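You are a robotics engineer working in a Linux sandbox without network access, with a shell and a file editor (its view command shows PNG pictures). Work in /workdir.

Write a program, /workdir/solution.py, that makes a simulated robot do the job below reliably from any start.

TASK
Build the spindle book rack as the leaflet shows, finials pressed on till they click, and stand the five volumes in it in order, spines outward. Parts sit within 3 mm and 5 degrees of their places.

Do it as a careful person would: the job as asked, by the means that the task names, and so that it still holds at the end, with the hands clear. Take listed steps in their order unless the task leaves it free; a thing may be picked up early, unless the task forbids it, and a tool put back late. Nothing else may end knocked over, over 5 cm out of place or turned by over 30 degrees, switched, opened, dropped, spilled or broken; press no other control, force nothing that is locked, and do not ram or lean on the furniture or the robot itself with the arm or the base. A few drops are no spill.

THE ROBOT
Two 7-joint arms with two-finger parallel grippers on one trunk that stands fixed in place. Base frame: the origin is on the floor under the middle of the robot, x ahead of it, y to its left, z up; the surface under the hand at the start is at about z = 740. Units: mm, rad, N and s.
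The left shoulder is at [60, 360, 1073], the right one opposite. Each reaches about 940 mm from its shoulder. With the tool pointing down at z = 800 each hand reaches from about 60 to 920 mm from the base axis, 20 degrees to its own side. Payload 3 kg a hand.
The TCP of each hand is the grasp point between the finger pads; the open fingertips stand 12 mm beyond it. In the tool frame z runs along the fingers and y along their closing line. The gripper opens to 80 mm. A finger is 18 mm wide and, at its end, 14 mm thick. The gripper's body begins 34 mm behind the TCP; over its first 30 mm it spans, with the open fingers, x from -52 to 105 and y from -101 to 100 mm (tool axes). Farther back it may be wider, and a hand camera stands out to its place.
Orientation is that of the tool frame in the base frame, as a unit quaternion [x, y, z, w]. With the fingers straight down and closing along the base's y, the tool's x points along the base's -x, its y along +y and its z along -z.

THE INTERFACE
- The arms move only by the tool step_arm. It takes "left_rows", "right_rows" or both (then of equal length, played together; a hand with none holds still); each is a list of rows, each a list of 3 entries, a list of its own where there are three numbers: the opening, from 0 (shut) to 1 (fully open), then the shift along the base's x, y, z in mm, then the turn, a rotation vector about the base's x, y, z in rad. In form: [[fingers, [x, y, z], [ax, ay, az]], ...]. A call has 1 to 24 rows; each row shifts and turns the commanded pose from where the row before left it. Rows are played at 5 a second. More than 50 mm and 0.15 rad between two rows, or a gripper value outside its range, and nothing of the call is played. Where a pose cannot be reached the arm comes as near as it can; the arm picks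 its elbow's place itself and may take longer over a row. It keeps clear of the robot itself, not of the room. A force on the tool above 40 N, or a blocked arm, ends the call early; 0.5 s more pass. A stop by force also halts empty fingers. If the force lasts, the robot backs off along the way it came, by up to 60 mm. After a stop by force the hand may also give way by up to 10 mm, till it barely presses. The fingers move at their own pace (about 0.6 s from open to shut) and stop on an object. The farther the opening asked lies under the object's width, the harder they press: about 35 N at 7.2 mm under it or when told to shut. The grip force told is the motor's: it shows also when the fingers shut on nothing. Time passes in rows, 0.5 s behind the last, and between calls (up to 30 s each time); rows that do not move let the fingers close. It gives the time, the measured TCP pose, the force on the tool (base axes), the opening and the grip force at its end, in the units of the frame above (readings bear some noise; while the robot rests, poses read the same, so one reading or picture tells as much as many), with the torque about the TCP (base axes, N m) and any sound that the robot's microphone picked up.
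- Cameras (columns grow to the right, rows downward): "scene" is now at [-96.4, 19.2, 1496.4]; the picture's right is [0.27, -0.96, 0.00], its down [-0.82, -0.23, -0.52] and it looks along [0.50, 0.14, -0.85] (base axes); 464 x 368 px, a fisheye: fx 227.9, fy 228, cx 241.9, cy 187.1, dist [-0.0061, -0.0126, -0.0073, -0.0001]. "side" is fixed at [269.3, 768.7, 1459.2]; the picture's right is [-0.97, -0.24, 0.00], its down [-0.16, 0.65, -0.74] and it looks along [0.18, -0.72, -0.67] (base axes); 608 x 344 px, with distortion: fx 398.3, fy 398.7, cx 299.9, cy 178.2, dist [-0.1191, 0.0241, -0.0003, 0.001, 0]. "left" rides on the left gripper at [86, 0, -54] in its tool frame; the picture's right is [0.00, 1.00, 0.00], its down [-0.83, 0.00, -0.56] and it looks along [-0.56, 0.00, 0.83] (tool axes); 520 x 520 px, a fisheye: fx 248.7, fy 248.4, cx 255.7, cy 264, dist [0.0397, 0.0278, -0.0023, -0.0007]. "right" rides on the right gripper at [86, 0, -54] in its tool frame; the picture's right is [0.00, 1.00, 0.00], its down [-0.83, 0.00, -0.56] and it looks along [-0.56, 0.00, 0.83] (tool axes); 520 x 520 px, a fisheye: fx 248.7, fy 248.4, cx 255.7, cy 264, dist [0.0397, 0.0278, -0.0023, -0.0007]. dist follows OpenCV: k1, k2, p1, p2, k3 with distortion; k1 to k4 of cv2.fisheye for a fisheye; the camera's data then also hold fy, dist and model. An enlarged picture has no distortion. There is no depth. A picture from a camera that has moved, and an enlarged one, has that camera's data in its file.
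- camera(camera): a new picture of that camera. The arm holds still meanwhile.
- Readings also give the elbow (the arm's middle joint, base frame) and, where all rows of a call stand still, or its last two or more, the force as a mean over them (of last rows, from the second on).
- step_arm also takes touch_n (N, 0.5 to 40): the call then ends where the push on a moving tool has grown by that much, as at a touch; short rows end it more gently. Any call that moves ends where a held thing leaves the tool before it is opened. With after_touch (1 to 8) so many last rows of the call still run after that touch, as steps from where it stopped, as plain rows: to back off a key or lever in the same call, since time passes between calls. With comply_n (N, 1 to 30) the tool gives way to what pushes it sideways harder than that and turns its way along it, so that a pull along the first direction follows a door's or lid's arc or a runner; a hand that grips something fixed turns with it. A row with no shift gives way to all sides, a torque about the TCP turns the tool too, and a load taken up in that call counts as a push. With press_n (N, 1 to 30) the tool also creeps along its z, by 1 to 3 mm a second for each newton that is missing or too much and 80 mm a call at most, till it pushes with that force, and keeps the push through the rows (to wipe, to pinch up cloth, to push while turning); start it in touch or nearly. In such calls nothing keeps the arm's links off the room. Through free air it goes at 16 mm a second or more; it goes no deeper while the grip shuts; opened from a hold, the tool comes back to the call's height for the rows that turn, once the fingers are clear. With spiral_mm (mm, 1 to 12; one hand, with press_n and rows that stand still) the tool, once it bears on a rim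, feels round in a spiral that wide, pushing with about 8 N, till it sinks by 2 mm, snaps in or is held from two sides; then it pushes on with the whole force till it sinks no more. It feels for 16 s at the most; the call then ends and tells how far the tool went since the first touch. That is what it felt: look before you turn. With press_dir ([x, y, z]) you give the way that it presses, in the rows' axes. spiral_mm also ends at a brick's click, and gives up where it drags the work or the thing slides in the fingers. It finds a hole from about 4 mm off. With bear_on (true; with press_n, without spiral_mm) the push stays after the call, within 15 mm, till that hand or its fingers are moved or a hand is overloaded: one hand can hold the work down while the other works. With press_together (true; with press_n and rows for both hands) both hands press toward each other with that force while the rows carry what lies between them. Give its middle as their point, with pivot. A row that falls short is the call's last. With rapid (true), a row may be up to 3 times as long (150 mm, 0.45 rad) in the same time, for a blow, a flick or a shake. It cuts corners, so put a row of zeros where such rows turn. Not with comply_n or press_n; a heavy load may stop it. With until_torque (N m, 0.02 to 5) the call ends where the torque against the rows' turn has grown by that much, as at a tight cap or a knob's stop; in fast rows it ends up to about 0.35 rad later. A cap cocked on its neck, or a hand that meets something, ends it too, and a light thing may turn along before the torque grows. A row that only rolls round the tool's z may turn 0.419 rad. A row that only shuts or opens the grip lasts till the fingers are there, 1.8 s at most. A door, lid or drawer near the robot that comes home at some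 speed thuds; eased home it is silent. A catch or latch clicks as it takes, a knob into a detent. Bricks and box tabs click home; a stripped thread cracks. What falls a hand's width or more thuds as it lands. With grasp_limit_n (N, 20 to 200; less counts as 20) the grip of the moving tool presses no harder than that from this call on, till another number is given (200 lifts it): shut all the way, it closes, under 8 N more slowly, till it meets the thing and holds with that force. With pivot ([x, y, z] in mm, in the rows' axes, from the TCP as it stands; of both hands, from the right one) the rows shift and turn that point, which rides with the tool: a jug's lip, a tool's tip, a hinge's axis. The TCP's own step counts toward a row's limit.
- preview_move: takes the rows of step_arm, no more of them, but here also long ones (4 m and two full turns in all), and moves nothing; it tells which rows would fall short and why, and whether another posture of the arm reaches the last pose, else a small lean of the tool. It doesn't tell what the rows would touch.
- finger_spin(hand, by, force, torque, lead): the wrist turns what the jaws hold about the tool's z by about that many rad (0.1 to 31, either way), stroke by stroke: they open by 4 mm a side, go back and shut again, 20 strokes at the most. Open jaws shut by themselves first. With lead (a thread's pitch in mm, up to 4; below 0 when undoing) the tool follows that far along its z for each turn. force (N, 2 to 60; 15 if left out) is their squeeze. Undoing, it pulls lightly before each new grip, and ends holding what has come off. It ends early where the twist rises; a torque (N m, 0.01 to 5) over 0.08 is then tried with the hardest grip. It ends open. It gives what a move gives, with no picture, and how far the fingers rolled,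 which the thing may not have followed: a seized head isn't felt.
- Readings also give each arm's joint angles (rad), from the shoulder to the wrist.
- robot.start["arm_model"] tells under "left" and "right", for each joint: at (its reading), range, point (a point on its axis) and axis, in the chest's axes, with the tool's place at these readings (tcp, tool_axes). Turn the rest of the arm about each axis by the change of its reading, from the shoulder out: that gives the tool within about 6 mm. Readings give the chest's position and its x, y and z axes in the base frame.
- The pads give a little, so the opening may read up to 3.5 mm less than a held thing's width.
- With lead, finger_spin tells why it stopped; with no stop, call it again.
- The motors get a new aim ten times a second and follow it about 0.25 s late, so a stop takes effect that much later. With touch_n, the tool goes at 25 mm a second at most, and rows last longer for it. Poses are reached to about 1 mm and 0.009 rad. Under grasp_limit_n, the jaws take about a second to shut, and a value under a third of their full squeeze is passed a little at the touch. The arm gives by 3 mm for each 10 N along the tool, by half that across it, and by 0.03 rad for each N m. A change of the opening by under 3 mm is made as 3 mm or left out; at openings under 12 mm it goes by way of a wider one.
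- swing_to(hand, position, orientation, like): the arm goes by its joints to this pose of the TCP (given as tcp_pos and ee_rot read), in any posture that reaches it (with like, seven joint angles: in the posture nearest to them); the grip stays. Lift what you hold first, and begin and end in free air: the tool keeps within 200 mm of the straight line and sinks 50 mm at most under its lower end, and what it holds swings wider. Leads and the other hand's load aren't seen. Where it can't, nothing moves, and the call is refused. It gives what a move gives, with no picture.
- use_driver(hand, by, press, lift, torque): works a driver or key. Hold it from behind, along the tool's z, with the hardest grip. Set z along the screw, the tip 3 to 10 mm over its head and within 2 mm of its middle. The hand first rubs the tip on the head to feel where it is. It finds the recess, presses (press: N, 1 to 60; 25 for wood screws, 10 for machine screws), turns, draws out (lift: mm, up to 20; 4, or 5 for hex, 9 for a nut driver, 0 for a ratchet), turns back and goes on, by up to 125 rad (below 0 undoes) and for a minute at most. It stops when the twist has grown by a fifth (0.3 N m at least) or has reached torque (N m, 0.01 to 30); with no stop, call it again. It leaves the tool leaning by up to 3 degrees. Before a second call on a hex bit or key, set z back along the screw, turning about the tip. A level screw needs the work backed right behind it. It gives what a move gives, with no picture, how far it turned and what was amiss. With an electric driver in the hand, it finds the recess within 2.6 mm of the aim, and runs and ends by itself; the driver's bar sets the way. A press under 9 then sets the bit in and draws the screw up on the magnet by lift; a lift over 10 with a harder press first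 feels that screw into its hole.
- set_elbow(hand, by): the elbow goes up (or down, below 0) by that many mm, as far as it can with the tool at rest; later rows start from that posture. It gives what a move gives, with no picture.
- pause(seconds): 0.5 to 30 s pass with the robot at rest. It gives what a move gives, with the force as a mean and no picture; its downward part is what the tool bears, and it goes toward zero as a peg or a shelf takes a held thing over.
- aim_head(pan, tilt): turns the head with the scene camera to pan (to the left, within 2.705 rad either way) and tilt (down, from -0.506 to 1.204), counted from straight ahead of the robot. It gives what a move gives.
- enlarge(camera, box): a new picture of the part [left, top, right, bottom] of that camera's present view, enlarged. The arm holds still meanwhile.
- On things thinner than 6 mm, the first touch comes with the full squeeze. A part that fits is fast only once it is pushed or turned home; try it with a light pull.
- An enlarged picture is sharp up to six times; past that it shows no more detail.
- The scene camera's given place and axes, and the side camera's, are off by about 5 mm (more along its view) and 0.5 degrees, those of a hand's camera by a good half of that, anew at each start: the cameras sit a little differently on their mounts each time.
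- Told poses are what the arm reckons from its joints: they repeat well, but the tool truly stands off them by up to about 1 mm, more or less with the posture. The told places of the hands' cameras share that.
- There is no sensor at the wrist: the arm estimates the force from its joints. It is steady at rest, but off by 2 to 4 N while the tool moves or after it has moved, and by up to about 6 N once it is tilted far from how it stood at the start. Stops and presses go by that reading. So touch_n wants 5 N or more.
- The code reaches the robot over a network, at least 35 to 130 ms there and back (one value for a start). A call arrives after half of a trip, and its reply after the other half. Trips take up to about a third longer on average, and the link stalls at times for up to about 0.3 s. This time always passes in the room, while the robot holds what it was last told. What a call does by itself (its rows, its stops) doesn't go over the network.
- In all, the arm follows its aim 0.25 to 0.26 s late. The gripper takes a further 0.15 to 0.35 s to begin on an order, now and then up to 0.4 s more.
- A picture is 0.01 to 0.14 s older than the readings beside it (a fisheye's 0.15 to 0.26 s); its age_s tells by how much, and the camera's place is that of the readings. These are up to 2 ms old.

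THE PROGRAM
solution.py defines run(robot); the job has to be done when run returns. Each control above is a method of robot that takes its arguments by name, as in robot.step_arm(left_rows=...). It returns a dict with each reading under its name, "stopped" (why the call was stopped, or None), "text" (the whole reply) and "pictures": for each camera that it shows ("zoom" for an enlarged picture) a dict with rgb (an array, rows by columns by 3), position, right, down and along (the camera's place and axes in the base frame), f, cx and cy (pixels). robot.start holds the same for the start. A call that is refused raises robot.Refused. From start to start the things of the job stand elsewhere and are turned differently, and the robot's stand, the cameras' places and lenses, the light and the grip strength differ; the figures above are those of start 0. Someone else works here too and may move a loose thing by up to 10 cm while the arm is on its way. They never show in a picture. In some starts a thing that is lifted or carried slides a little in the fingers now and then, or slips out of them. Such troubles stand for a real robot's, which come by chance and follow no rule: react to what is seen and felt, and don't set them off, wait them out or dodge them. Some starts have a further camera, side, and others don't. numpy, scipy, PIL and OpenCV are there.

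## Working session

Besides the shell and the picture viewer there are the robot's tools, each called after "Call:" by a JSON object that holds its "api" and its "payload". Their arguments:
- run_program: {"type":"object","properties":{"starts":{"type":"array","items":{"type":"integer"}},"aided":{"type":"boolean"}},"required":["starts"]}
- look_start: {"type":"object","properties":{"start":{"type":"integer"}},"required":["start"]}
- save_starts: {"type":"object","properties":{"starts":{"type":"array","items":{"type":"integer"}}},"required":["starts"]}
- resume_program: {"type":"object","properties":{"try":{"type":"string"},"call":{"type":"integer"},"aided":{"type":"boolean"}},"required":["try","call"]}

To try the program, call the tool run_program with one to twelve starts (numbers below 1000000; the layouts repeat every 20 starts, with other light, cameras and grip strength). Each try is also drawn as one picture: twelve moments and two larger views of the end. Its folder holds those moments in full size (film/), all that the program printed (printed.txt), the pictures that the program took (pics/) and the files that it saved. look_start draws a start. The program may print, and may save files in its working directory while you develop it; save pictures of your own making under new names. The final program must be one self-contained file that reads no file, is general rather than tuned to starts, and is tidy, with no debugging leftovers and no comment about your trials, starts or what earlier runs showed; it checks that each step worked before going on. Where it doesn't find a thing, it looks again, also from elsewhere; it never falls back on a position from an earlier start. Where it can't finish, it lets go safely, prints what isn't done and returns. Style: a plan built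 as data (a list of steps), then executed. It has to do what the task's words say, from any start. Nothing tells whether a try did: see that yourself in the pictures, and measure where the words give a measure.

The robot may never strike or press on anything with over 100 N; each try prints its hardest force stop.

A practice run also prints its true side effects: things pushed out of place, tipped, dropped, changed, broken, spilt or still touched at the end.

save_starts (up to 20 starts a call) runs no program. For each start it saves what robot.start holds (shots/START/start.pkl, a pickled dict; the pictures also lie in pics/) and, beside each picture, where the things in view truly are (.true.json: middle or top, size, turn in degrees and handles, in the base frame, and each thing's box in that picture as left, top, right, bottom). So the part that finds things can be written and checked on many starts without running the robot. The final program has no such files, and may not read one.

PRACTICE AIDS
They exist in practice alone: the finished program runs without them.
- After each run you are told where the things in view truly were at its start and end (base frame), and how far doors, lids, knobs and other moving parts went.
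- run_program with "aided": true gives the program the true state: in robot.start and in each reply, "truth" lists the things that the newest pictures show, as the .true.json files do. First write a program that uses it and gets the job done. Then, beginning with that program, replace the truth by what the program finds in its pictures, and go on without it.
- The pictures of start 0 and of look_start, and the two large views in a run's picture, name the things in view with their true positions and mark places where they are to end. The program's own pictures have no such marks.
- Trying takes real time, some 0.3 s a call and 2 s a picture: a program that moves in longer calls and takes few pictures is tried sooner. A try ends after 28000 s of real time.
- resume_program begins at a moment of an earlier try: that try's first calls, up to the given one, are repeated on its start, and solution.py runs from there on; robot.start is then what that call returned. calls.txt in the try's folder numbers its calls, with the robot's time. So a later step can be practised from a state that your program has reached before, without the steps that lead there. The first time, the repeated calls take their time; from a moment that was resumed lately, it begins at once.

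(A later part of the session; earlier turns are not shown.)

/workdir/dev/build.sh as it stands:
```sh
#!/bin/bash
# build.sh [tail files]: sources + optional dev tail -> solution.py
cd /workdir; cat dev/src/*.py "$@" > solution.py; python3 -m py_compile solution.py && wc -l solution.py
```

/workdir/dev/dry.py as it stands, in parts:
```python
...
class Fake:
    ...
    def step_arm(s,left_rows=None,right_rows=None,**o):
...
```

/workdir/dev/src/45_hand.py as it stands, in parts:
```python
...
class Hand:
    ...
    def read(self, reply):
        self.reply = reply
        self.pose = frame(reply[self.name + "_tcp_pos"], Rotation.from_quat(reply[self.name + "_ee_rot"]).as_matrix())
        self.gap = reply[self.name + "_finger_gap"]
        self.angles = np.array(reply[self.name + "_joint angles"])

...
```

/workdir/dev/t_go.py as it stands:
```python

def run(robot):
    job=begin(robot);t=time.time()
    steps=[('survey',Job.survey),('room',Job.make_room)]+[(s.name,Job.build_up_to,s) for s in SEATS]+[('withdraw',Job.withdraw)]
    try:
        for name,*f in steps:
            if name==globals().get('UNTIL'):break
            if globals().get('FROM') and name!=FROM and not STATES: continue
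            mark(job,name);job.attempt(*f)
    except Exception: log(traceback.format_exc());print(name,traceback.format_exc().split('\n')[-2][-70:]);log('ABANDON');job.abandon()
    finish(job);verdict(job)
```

```bash
cd /workdir; cat dev/src/55_plan.py
```

```text
# ---------------------------------------------------------------- planning

LEAVE_PLAY = 6.0  # how much wider than a part the jaws stand to leave it
LOOK_RISE = 40.0
HOOK_PLAY = 3.0
ROLL_HOLD = 5.0  # how far a fingertip reaches over a rail's edge to roll it
INLAND = 115.0  # how far from the table's edge a part has to fall, so as not to roll off
CLEAR_HEIGHTS = (TABLE + 155, TABLE + 200)  # over the rack, and over the books in it


@dataclass
class Way:
    """One way to take a part or to leave it, with the tool's pose for that."""
    cost: float
    hand: Hand = None
    grip: Grip = None
    tool: np.ndarray = None
    target: np.ndarray = None
    release: float = 0.0


NO_WAY = Way(np.inf)


def cheapest(ways):
    return min(ways, key=lambda way: way.cost, default=NO_WAY)


def above(tools, height):
    """Tool poses that far back along the way they come in: from above, and square to the closing line."""
    raised = np.array(tools)
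    raised[..., :3, 3] += height * unit(Z - raised[..., 2:3, 1] * raised[..., :3, 1])
    return raised


def rate(hand, tools, opening, obstacles):
    """How awkward each of these tool poses is when it is reached from above; infinite if it cannot be."""
    shape, tools = tools.shape[:-2], tools.reshape(-1, 4, 4)
    body, obstacles = PALM + fingers(opening), obstacles + hand.other_arm
    roll = np.abs(tools[:, 2, 1])
    costs = np.where((body.lowest(tools) > TABLE - 1) & (roll < 0.55), 0.0, np.inf)
    for pose, cost in hand.setbacks:
        turned = np.degrees(length(tools[:, :3, :3] - pose[:3, :3]).max(1))
        apart = np.maximum(turned, length(tools[:, :2, 3] - pose[:2, 3]))
        costs += np.where(apart < 10, cost, np.where(apart < 35, min(cost, 6) / 2, 0))
    for lift in (0, 15, 30, 45, 65, 90):
        open_ = np.isfinite(costs)
        gaps = body.gaps(above(tools[open_], lift), obstacles, 12.0)
        costs[open_] = np.maximum(costs[open_], np.where(gaps > hand.clearance, (12 - gaps) ** 2 / 20, np.inf))
    for lift in (0, 140):
        open_ = np.isfinite(costs)
        if open_.any():
            angles, spare = hand.kinematics.solve(shift(z=lift) @ tools[open_])
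            gaps = hand.kinematics.link_gaps(angles, obstacles)
            strain = (20 * np.maximum(0.55 - spare, 0) ** 2 + 0.1 * (angles[:, 4] ** 2 + angles[:, 6] ** 2)
                      + np.maximum(35 - gaps, 0) / 20)
            costs[open_] += np.where((spare > 0.1) & (gaps > 8), strain, np.inf)
    return (costs + 10 * roll + length(tools[:, :2, 3] - hand.kinematics.shoulder[:2]) / 400).reshape(shape)


def rate_grips(hand, grips, places, obstacles, play=None):
    """The tool's pose for each grip on a part at each of the places, and how awkward it is."""
    tools = np.array([places @ grip.pose for grip in grips])
    openings = np.array([min(grip.width + (play or grip.play), 80) for grip in grips])
    costs = np.zeros(tools.shape[:-2])
    for opening in set(openings):
        costs[openings == opening] = rate(hand, tools[openings == opening], opening, obstacles)
    return tools, costs


def ways_to_take(world, hand, thing, poses=None, grips=None):
    """For each grip, the best way to take the thing where it is; or, for each of other poses, those ways."""
    kind, grips = thing.kind, grips or thing.kind.grips
    places = np.array([thing.pose] if poses is None else poses)
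    turns = np.eye(4)[None] if kind.shape.turned and places[0, 2, 2] < 0.7 else kind.turns()
    tools, costs = rate_grips(hand, grips, places[:, None] @ turns, world.obstacles(thing))
    ways = [[Way(cost.min() + grip.cost, hand, grip, tool[cost.argmin()], place @ turns[cost.argmin()])
             for grip, cost, tool in zip(grips, costs[:, k], tools[:, k])] for k, place in enumerate(places)]
    return ways[0] if poses is None else ways


def ways_to_seat(world, hand, seat, thing=None, grips=None):
    """For each grip, the best way to let a part down into its seat."""
    kind, grips = KINDS[seat.part], grips or KINDS[seat.part].grips
    targets = world.rack @ seat.pose @ kind.turns()
    lifts = np.array([shift(z=release) for release in kind.releases])
    yielding = map(world.seated, VOLUME_SEATS if seat in VOLUME_SEATS else ())
    tools, costs = rate_grips(hand, grips, lifts[:, None] @ targets, world.obstacles(thing, *yielding), LEAVE_PLAY)
    costs += 0.15 * np.array(kind.releases)[:, None]
    best = [np.unravel_index(cost.argmin(), cost.shape) for cost in costs]
    return [Way(cost[i, j], hand, grip, tool[i, j], targets[j], kind.releases[i])
            for grip, cost, tool, (i, j) in zip(grips, costs, tools, best)]


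def fingertips(tilt):
    """The tool's pose with the lowest edge of its fingertips level with the origin."""
    return pointing((0, 0, 9 * abs(np.sin(np.radians(tilt)))), 0, tilt) @ shift(z=-12)


def way_to_touch(hands, tools, opening, touched, obstacles, motions=()):
    """The best of these tool poses at which only the fingers touch some boxes; they are then to make these motions."""
    tools = np.array(tools)
    leans = np.degrees(np.arccos(np.clip(-tools[:, 2, 2], -1, 1)))
    awkward = np.where(PALM.gaps(tools, touched) > 3, leans / 5, np.inf)
    paths, ways = np.array([tools, *(motion @ tools for motion in motions)]), []
    for hand in hands:
        costs = rate(hand, paths, opening, obstacles).max(0) + awkward
        ways.append(Way(costs.min(), hand, Grip(np.eye(4), opening), tools[costs.argmin()]))
    return cheapest(ways)


def way_to_press(world, hands, thing):
    """The best way to set the shut fingers on the top of a thing; on a short rail, toward its lap."""
    top = [*apply(thing.pose, 28 * X * (thing.kind.shape is SHORT_RAIL))[:2], thing.boxes.corners()[:, 2].max()]
    tools = [flat(*top, yaw) @ fingertips(tilt) for yaw in range(0, 360, 15) for tilt in (0, -10, -20, -30)]
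    return way_to_touch(hands, tools, 0, thing.boxes, world.obstacles(thing))


def hooks(edge, depth, play):
    """Tool poses with the fingers that deep behind an edge, whose x points away from the thing, leaning over it."""
    return [edge @ flat(play + depth * np.tan(lean) + 9 * np.cos(lean), 0, -depth, yaw)
            @ fingertips(sign * np.degrees(lean))
            for yaw, sign in ((0, -1), (180, 1)) for lean in np.radians(range(0, 51, 5))]


def prods(edge, depth, play):
    """Tool poses with the back of one shut finger that deep behind such an edge."""
    return [edge @ flat(play + 14.5, 0, -depth, yaw) @ fingertips(tilt)
            for yaw in (90, -90) for tilt in range(-30, 41, 10)]


def top_edges(thing):
    """A frame on the middle of each upper edge of a thing, with x outward, and the edge's length."""
    axis = min(thing.pose[:3, :3].T, key=lambda axis: abs(axis[2]))
    for yaw in range(0, 360, 45 if thing.kind.shape is FINIAL else 90):
        facing = turn(Z, np.degrees(np.arctan2(axis[1], axis[0])) + yaw)
        boxes = thing.kind.shape.boxes.at(inverse(facing) @ thing.pose)
        x, y, z = boxes.corners().T
        plumb = (x.max(), boxes.middle()[1], z.max()) - np.outer(np.arange(0, np.ptp(z), 0.5), Z)
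        yield facing @ shift(*plumb[np.argmax(boxes.distances(plumb - 4 * X).min(1) < 0.3)]), np.ptp(y)


def take_costs(world, hands, thing, poses):
    """How awkward it is to take the thing at each of these poses, by any grip."""
    grips = [grip for _, grips in thing.stages() for grip in grips]
    return np.min([[cheapest(ways).cost for ways in ways_to_take(world, hand, thing, poses, grips)]
                   for hand in hands], 0)


def can_take(world, hands, thing):
    return take_costs(world, hands, thing, [thing.pose])[0] < np.inf


def way_to_tip(world, hands, thing):
    """How to drag the top of a divider aside, so that it leans in its holder (the target) and can then be taken."""
    if thing.part != "divider" or thing.pose[2, 2] < 0.99 or not world.lodged(thing) or world.over_rack(thing):
        return NO_WAY
    way, goals = way_to_press(world, hands, thing), [thing.pose @ turn(Y, lean) for lean in (-16, 16)]
    costs = take_costs(world, hands, thing, goals)
    way.cost, way.target = way.cost + costs.min(), goals[costs.argmin()]
    return way


def push_goal(world, hands, thing, goals, fall, anyhow):
    """Which of the poses along its path to push a thing to, and how poor a choice that is. It is best one where the
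    thing can be taken; anyhow, one from which it can be pushed to such a place, or else just one nearby."""
    boxes = thing.kind.shape.boxes
    borne = world.bears(boxes, goals)
    landed = borne & (boxes.gaps(goals @ fall, world.obstacles(thing)) > -1)
    if landed.sum() > 1:
        good = take_costs(world, hands, thing, goals[landed] @ fall) < 12
        for goal in goals[landed][1:][good[:-1] & good[1:]]:
            return goal, 0
    for goal in goals[landed][::-4][::-1] if anyhow else ():
        if way_to_push(world.without([thing]), hands, Thing(thing.part, goal @ fall)).cost < np.inf:
            return goal, 10
    return (goals[:4][-1], 30) if anyhow and borne[:4].all() else (None, np.inf)


def way_to_push(world, hands, thing, anyhow=False):
    """How to push a thing over the table or the base, or off what else it lies on."""
    boxes, obstacles = thing.kind.shape.boxes, world.obstacles(thing)
    tight = min(4.0, boxes.gaps(thing.pose, obstacles)[0] - 2)
    fall = np.eye(4) if world.over_rack(thing) else inverse(thing.pose) @ laid(thing.kind.shape, thing.pose)
    ways = []
    for edge, span in top_edges(thing):
        paths = np.array([[shift(*-far * (edge @ turn(Z, skew))[:3, 0]) @ thing.pose for far in range(10, 230, 10)]
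                          for skew in (0, -6, 6)])
        goals = max((path[np.minimum.accumulate(boxes.gaps(path, obstacles)) > tight] for path in paths), key=len)
        goal, cost = push_goal(world, hands, thing, goals, fall, anyhow) if len(goals) > 1 else (None, np.inf)
        for depth, play, squeeze in ((10, 3, 0), (6, 1.5, 0), (3, 0, 0), (3, 0, 2.5)) if goal is not None else ():
            motions = [shift(*share * (where(goal) - where(thing.pose))) for share in (0.25, 0.5, 0.75, 1)]
            for touches, opening in ((hooks, float(np.clip(span - 40, 0, 80))), (prods, 0)):
                tools = touches(edge, depth, play)
                way = way_to_touch(hands, tools, opening, thing.boxes, obstacles.grown(-squeeze), motions)
                way.cost += cost + distance(goal, thing.pose) / 20 + 30 / depth + 4 * squeeze
                way.target = goal
                ways.append(way)
    return cheapest(ways)


def way_to_roll(world, hands, thing):
    """How to set a fingertip on an upper edge of a rolled rail (the target), to drag it over toward its foot."""
    obstacles, ways = world.obstacles(thing), []
    for edge, span in top_edges(thing) if thing in world.lying() else ():
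        drag = shift(*20 * edge[:3, 0])
        if span > 50 and edge[:3, 0] @ thing.pose[:3, 2] < 0.5 and thing.boxes.gaps(drag, obstacles)[0] > 0:
            tools = [edge @ flat(-ROLL_HOLD - 25, 0, 0, yaw) @ fingertips(tilt)
                     for yaw in (90, -90) for tilt in (0, -10, -20, -30)]
            ways.append(way_to_touch(hands, tools, 50, thing.boxes, obstacles, [shift(z=-10) @ drag]))
            ways[-1].target = edge
    return cheapest(ways)


def far_side(rack):
    """The rack's frame, turned such that its y points away from the robot."""
    return rack if rack[0, 1] > 0 else rack @ turn(Z, 180)


def way_to_draw(world, hands, goal):
    """The best way to set the open fingers behind the base, to draw it to goal."""
    motion = goal @ inverse(world.rack)
    for depth, play in ((13, HOOK_PLAY), (10, 2), (7, 1.5), (4, 1)):
        tools = hooks(far_side(world.rack) @ flat(0, 72.6, 34, 90), depth, play)
        way = way_to_touch(hands, tools, 80, BASE.boxes.at(world.rack), world.obstacles(BASE), [motion])
        if way.cost < np.inf:
            break
    return way


def direct_way(world, hands, thing, seat):
    """The best way to take the thing such that the same grip also seats it."""
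    ways = []
    for hand in hands:
        takes = [way for way in ways_to_take(world, hand, thing) if way.cost < np.inf]
        if takes:
            for take, leave in zip(takes, ways_to_seat(world, hand, seat, thing, [way.grip for way in takes])):
                take.cost += leave.cost
                ways.append(take)
    return cheapest(ways)


def shortlist(ways_of, hands):
    """Each hand's two best ways."""
    return [way for hand in hands for way in sorted(ways_of(hand), key=lambda way: way.cost)[:2] if way.cost < np.inf]


def way_to_shift(world, later, hands, thing, rest, grips, sequels):
    """How to take the thing by one of the grips, and where to leave it in that rest, such that in the later world it
    can be taken as one of the sequels needs."""
    kind = thing.kind
    takes = shortlist(lambda hand: ways_to_take(world, hand, thing, grips=grips), hands)
    if not takes:
        return NO_WAY, NO_WAY
    yaws = np.arange(0, kind.period if rest is UPRIGHT else 360, 15 if kind.shape is LONG_RAIL else 30)
    handy = max(later.rack[0, 3] - 220, world.brink + INLAND), later.rack[1, 3]
    spots = world.spots[np.argsort(length(world.spots - handy))]
    poses = np.array([flat(*spot, TABLE, yaw) @ rest for spot in spots for yaw in yaws])
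    poses = poses[world.bears(kind.shape.boxes, poses)]
    gaps = kind.shape.boxes.gaps(poses, world.obstacles(thing) + later.obstacles(thing))
    poses = np.concatenate([poses[gaps > 38], poses[(gaps > 12) & (gaps <= 38)]])
    for first in range(0, len(poses), 120):
        some = poses[first:first + 120]
        onward = np.min([[ways[0].cost + way.cost for ways in ways_to_take(later, way.hand, thing, some, [way.grip])]
                         for way in sequels], 0) + np.maximum(world.brink + INLAND - some[:, 0, 3], 0) / 15
        pairs = [(take.cost + leave.cost + cost, take, leave) for take in takes
                 for (leave,), cost in zip(ways_to_take(world, take.hand, thing, some, [take.grip]), onward)]
        cost, take, leave = min(pairs, key=lambda pair: pair[0])
        if cost < np.inf:
            return take, leave
    return NO_WAY, NO_WAY


def detour(world, later, hands, thing, seat):
    """How to take the thing now and where to leave it, so that in the later world it can be taken and seated;
    or else how to get it a stage nearer to that."""
    sequels = shortlist(lambda hand: ways_to_seat(later, hand, seat, thing), hands)
    for rest, grips in thing.kind.stages if sequels else ():
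        take, leave = way_to_shift(world, later, hands, thing, rest, grips, sequels)
        if take.cost < np.inf:
            return take, leave
        sequels = [Way(grip.cost, hand, grip) for hand in hands for grip in grips]
    return NO_WAY, NO_WAY


def way_to_lay(world, hands, thing):
    """How to take a rolled rail, and where to leave it on the same face, with room to both sides of it."""
    (rest, grips), = thing.stages()
    sequels = [Way(0.0, hand, Grip(grips[0].pose, 70)) for hand in hands]
    return way_to_shift(world, world, hands, thing, rest, grips, sequels)


def blockers(world, hands, thing):
    """The parts that have to come out of the rack again for a thing in it to be taken, or else to be pushed clear;
    the last fitted comes first."""
    def frees(out, push):
        opened = world.without(out)
        return way_to_push(opened, hands, thing).cost < np.inf if push else can_take(opened, hands, thing)

    seats = DIVIDER_SEATS if any(map(world.seated, FINIAL_SEATS)) else SEATS
    out = [world.seated(seat) for seat in seats if world.seated(seat)]
    for push in (False, True):
        if "volume" in thing.part or frees([], push):
            break
        if frees(out, push):
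            for part in list(out):
                under = [other for other in out[:out.index(part)] if other.part not in ("divider", part.part)]
                if not under and frees([other for other in out if other is not part], push):
                    out.remove(part)
            return out[::-1]
    return []


def rack_path(start, goal):
    """Poses of the rack as it slides from start to goal."""
    count = int(distance(start, goal) / 5 + angle(start, goal)) + 1
    return np.array([flat(*(where(start) + share * (where(goal) - where(start))),
                          heading(start) + share * wrap(heading(goal) - heading(start)))
                     for share in np.arange(1, count + 1) / count])


def first_seat(world, thing):
    return next(seat for seat in SEATS if seat.part == thing.part and not world.seated(seat))


def roomy_pose(world, hands):
    """A pose of the rack, near the present one, at which the hands have room at every empty seat and loose part."""
    fixed = world.holders.boxes + world.backdrop
    tight = min(5.0, BASE.boxes.gaps(world.rack, fixed)[0] - 1)
    empty = sorted((seat for seat in SEATS if not world.seated(seat)), key=lambda seat: seat.part != "long rail")
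    due = min(empty, key=SEATS.index)

    def gettable(thing, pose):
        now, then = (world.before(seat, pose, thing) for seat in (due, first_seat(world, thing)))
        return (can_take(now, hands, thing) or can_take(then, hands, thing)
                or way_to_push(now, hands, thing).cost < np.inf)

    def roomy(seat, pose, limit):
        limit += 4 * (seat.part != "long rail")
        return any(cheapest(ways_to_seat(world.before(seat, pose), hand, seat)).cost < limit for hand in hands)

    far = far_side(world.rack)
    moves = {(ahead * drift, -ahead, 0, np.clip(-wrap(heading(far), 90), -1, 1) * ahead * twist)
             for ahead in range(0, 190, 10) for drift in (0, -0.2, 0.2) for twist in (0, 0.1)}
    moves = sorted(moves, key=lambda move: np.abs(move) @ (4, 1, 0, 4))
    poses = [far @ flat(*move) @ inverse(far) @ world.rack for move in moves]
    poses = [pose for pose in poses if BASE.boxes.gaps(rack_path(world.rack, pose), fixed).min() >= tight]
    trapped = [thing for thing in world.lying() if not gettable(thing, world.rack) and gettable(thing, shift(z=-1000))]
    for freed, limit in itertools.product((trapped, []), (6.0, np.inf)):
        for pose in poses:
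            if all(gettable(thing, pose) for thing in freed) and all(roomy(seat, pose, limit) for seat in empty):
                return pose
    raise Cramped("there is no room for the hands at the rack")


def routes(world, hand, goal):
    """Ways from where the hand is to goal, as legs of poses: up, across and down. The first ones keep a load well over
    the table, later ones turn well short of the leaflet, and the last slant away from the other arm on their way up."""
    between, body = hand.kinematics.between, hand.body()
    obstacles = world.obstacles(hand.load) + hand.other_arm
    front = np.inf if world.leaflet is None else world.leaflet[0, 3]

    def raised(pose, height, inland):
        return shift(max(0.0, world.brink + inland - pose[0, 3]), 0, max(0.0, height - body.lowest(pose))) @ pose

    def drawn_back(pose, back):
        return shift(min(0.0, front - back - pose[0, 3])) @ pose

    def free(legs, margins):
        poses = np.array([pose for leg in legs for pose in leg])
        if any((body.gaps(np.array(leg), obstacles) < margin).any() for leg, margin in zip(legs, margins)):
            return False
        angles, spare = hand.kinematics.solve(poses)
        return spare[np.argmax(spare > 0.02):].min() > 0.02 and hand.kinematics.link_gaps(angles, obstacles).min() > 0

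    start = hand.pose
    tight = min(10.0, body.gaps(np.array([start, goal]), obstacles).min() - 1)
    legs = [between(start, goal, 15)]
    if distance(start, goal) < 70 and angle(start, goal) < 25 and free(legs, [tight]):
        yield legs
    inlands = (INLAND, 0.7 * INLAND, -np.inf) if hand.load else (-np.inf,)
    for away, margin, inland, back, height in itertools.product((0, 50), (20, 6), inlands, (-1000, 130, 200, 270),
                                                                CLEAR_HEIGHTS):
        over = [raised(pose, height, inland) for pose in (shift(away, away * hand.side) @ start, goal)]
        stops = [over[0], drawn_back(over[0], back), drawn_back(over[1], back), over[1]]
        across = [raised(pose, height, inland) for a, b in zip(stops, stops[1:])
                  for pose in between(a, b, 14 if hand.load else 35)]
        legs = [between(start, over[0], 25), across, between(over[1], goal, 20)]
        ends = min(tight, 6 if inland > 0 else 0)
        if free(legs, [ends, min(margin, body.gaps(np.array(over), obstacles).min() - 1), ends]):
            yield legs
```

```bash
cd /workdir; ls runs/081_start419; cat dev/dbg.py | head -70
```

```text
calls.txt
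film
film.png
log.txt
pics
printed.txt
rec.pkl
solution.py

# ---- dev instrumentation
import pickle,time,traceback,sys
np.set_printoptions(precision=1,suppress=True,linewidth=170)
LOG=open('log.txt','w')
def log(*a): print(*a,file=LOG,flush=True)
def ps(P): return f'({P[0,3]:.1f},{P[1,3]:.1f},{P[2,3]:.1f}|{heading(P):.1f})'
def d6(A,B):
    E=inverse(A)@B;return f'd{where(E).round(1).tolist()} r{np.degrees(rotvec(E[:3,:3])).round(1).tolist()}'
NC=[0];TRUTH=[None]
class Spy:
    def __init__(s,r): s.r=r;s.start=r.start;s.Refused=r.Refused
    def __getattr__(s,k):
        f=getattr(s.r,k)
        def g(**kw):
            NC[0]+=1;r=f(**kw)
            if r.get('truth'):TRUTH[0]=r['truth']
            for p in (r.get('pictures') or {}).values(): p['call']=NC[0]
            opts={a:b for a,b in kw.items() if not a.endswith('rows') and a not in('box','camera')}
            if r.get('stopped') or 'heard' in r['text'] or 'press_n' in kw: log(f'   #{NC[0]}',k,opts,'STOP',r.get('stopped'),'SOUND',r.get('heard'),r['text'][r['text'].find('heard'):][:40] if 'heard' in r['text'] else '')
            return r
        return g
```

```bash
cd /workdir; cat > tmp/probe_draw.py <<'EOF'

def run(robot):
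    s=robot.start
    print(s['text'][:900])
EOF
cp tmp/probe_draw.py solution.py; cat solution.py
```

```text
def run(robot):
    s=robot.start
    print(s['text'][:900])
```

Call:
{"api": "resume_program", "payload": {"try": "081_start419", "call": 197, "aided": true}}

```text
start 419: the program ran to its end; ended at 317 s after 0 calls; force stops 0; side effects: rack base is still touched; picture: runs/082_start419/film.png
truly, at the start (base frame, mm): rack base middle [507.0, 35.0, 757.0], turned -91.0 degrees; spindle middle [595.0, -160.0, 796.0], turned 0.0 degrees; spindle middle [595.0, -210.0, 796.0], turned 0.0 degrees; spindle middle [595.0, -260.0, 796.0], turned 0.0 degrees; spindle middle [595.0, -310.0, 796.0], turned 0.0 degrees; long rail middle [391.0, 30.0, 747.0], turned -87.0 degrees; short rail middle [342.0, 86.0, 747.0], turned -6.0 degrees; short rail middle [302.0, -255.0, 747.0], turned -149.0 degrees; divider middle [454.0, -146.0, 784.0], turned -74.0 degrees; divider middle [467.0, -193.0, 784.0], turned -74.0 degrees; divider middle [480.0, -239.0, 784.0], turned -74.0 degrees; divider middle [493.0, -285.0, 784.0], turned -74.0 degrees; red volume middle [563.0, 331.0, 817.0], turned -90.0 degrees; blue volume middle [427.0, 232.0, 817.0], turned -90.0 degrees; yellow volume middle [563.0, 265.0, 817.0], turned -90.0 degrees; green volume middle [563.0, 199.0, 817.0], turned -90.0 degrees
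truly, at the end (base frame, mm): rack base middle [503.0, 37.0, 757.0], turned -91.0 degrees; spindle middle [595.0, -160.0, 796.0], turned 0.0 degrees; spindle middle [595.0, -210.0, 796.0], turned 0.0 degrees; spindle middle [595.0, -260.0, 796.0], turned 0.0 degrees; spindle middle [595.0, -310.0, 796.0], turned 0.0 degrees; long rail middle [530.0, -399.0, 747.0], turned -180.0 degrees; short rail middle [342.0, 86.0, 747.0], turned -6.0 degrees; short rail middle [302.0, -255.0, 747.0], turned -149.0 degrees; divider middle [454.0, -146.0, 784.0], turned -74.0 degrees; divider middle [467.0, -193.0, 784.0], turned -74.0 degrees; divider middle [480.0, -239.0, 784.0], turned -74.0 degrees; divider middle [493.0, -285.0, 784.0], turned -74.0 degrees; red volume middle [563.0, 331.0, 817.0], turned -90.0 degrees; blue volume middle [427.0, 232.0, 817.0], turned -90.0 degrees; yellow volume middle [563.0, 265.0, 817.0], turned -90.0 degrees; green volume middle [563.0, 199.0, 817.0], turned -90.0 degrees
time_s: 317.4
left_tcp_pos: [160.5, 719.0, 1019.4]
left_ee_rot: [-0.61, 0.793, 0.004, 0.001]
left_contact_force: [-0.9, 0.4, -0.4]
left_ft_torque: [-0.06, -0.1, 0.13]
left_finger_gap: 79.6
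left_finger_force: 0.0
left_joint angles: [-0.881, -0.52, -0.415, 2.69, -0.257, 0.946, 0.216]
left_elbow: [-24.1, 311.0, 1384.9]
right_tcp_pos: [580.9, 34.8, 784.9]
right_ee_rot: [0.007, 0.974, 0.003, 0.226]
right_contact_force: [18.3, -0.8, 13.5]
right_ft_torque: [-0.09, -0.07, -0.05]
right_finger_gap: 79.6
right_finger_force: 0.1
right_joint angles: [0.977, 0.726, -0.356, 1.986, -0.531, 0.134, 1.276]
right_elbow: [234.1, -154.0, 1257.9]
right joints allow a turn about the tool's z of: [1.92, -5.411]
chest position: [0.1, -0.3, 1073.0]
chest axes: [[1.0, 0.0, -0.0001], [0.0, 1.0, 0.0], [0.0001, 0.0, 1.0]]
head pan, tilt: [-0.291, 0.775]
```

```bash
cd /workdir; cat > solution.py <<'EOF'

def run(robot):
    for k in range(3):
        r=robot.step_arm(right_rows=[[1,[2.5,0,0],[0,0,0]],[1,[0,0,0],[0,0,0]]],touch_n=15)
        print(r['stopped'],r['right_tcp_pos'],r['right_ee_rot'],r['right_contact_force'],r['right_joint angles'])
EOF
```

```text
(no output)
```

Call:
{"api": "resume_program", "payload": {"try": "081_start419", "call": 197, "aided": true}}

```text
start 419: the program ran to its end; ended at 320 s after 3 calls; force stops 1, the hardest at 40 N; side effects: none; picture: runs/083_start419/film.png
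truly, at the start (base frame, mm): rack base middle [507.0, 35.0, 757.0], turned -91.0 degrees; spindle middle [595.0, -160.0, 796.0], turned 0.0 degrees; spindle middle [595.0, -210.0, 796.0], turned 0.0 degrees; spindle middle [595.0, -260.0, 796.0], turned 0.0 degrees; spindle middle [595.0, -310.0, 796.0], turned 0.0 degrees; long rail middle [391.0, 30.0, 747.0], turned -87.0 degrees; short rail middle [342.0, 86.0, 747.0], turned -6.0 degrees; short rail middle [302.0, -255.0, 747.0], turned -149.0 degrees; divider middle [454.0, -146.0, 784.0], turned -74.0 degrees; divider middle [467.0, -193.0, 784.0], turned -74.0 degrees; divider middle [480.0, -239.0, 784.0], turned -74.0 degrees; divider middle [493.0, -285.0, 784.0], turned -74.0 degrees; red volume middle [563.0, 331.0, 817.0], turned -90.0 degrees; blue volume middle [427.0, 232.0, 817.0], turned -90.0 degrees; yellow volume middle [563.0, 265.0, 817.0], turned -90.0 degrees; green volume middle [563.0, 199.0, 817.0], turned -90.0 degrees
truly, at the end (base frame, mm): rack base middle [503.0, 37.0, 757.0], turned -91.0 degrees; spindle middle [595.0, -160.0, 796.0], turned 0.0 degrees; spindle middle [595.0, -210.0, 796.0], turned 0.0 degrees; spindle middle [595.0, -260.0, 796.0], turned 0.0 degrees; spindle middle [595.0, -310.0, 796.0], turned 0.0 degrees; long rail middle [530.0, -399.0, 747.0], turned -180.0 degrees; short rail middle [342.0, 86.0, 747.0], turned -6.0 degrees; short rail middle [302.0, -255.0, 747.0], turned -149.0 degrees; divider middle [454.0, -146.0, 784.0], turned -74.0 degrees; divider middle [467.0, -193.0, 784.0], turned -74.0 degrees; divider middle [480.0, -239.0, 784.0], turned -74.0 degrees; divider middle [493.0, -285.0, 784.0], turned -74.0 degrees; red volume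 middle [563.0, 331.0, 817.0], turned -90.0 degrees; blue volume middle [427.0, 232.0, 817.0], turned -90.0 degrees; yellow volume middle [563.0, 265.0, 817.0], turned -90.0 degrees; green volume middle [563.0, 199.0, 817.0], turned -90.0 degrees
None [581.2, 35.0, 784.4] [0.007, 0.975, 0.003, 0.224] [11.7, -1.3, 14.3] [0.969, 0.726, -0.347, 1.984, -0.529, 0.138, 1.271]
stopped in row 2 (right hand): the force on the tool passed its limit at 40 N (the readings are from after the stop); the commanded pose is now the measured one [581.3, 35.4, 783.9] [0.007, 0.975, 0.003, 0.223] [-0.6, 0.8, 0.1] [0.969, 0.73, -0.346, 1.981, -0.527, 0.14, 1.269]
None [584.2, 35.3, 783.7] [0.007, 0.975, 0.003, 0.223] [-0.5, 1.2, -0.9] [0.958, 0.733, -0.34, 1.972, -0.524, 0.143, 1.262]
```

```bash
cd /workdir; dev/build.sh dev/dbg.py dev/t_main.py dev/t_go.py; python3 -c "import ast;ast.parse(open('solution.py').read())"
```

```text
2717 solution.py
```

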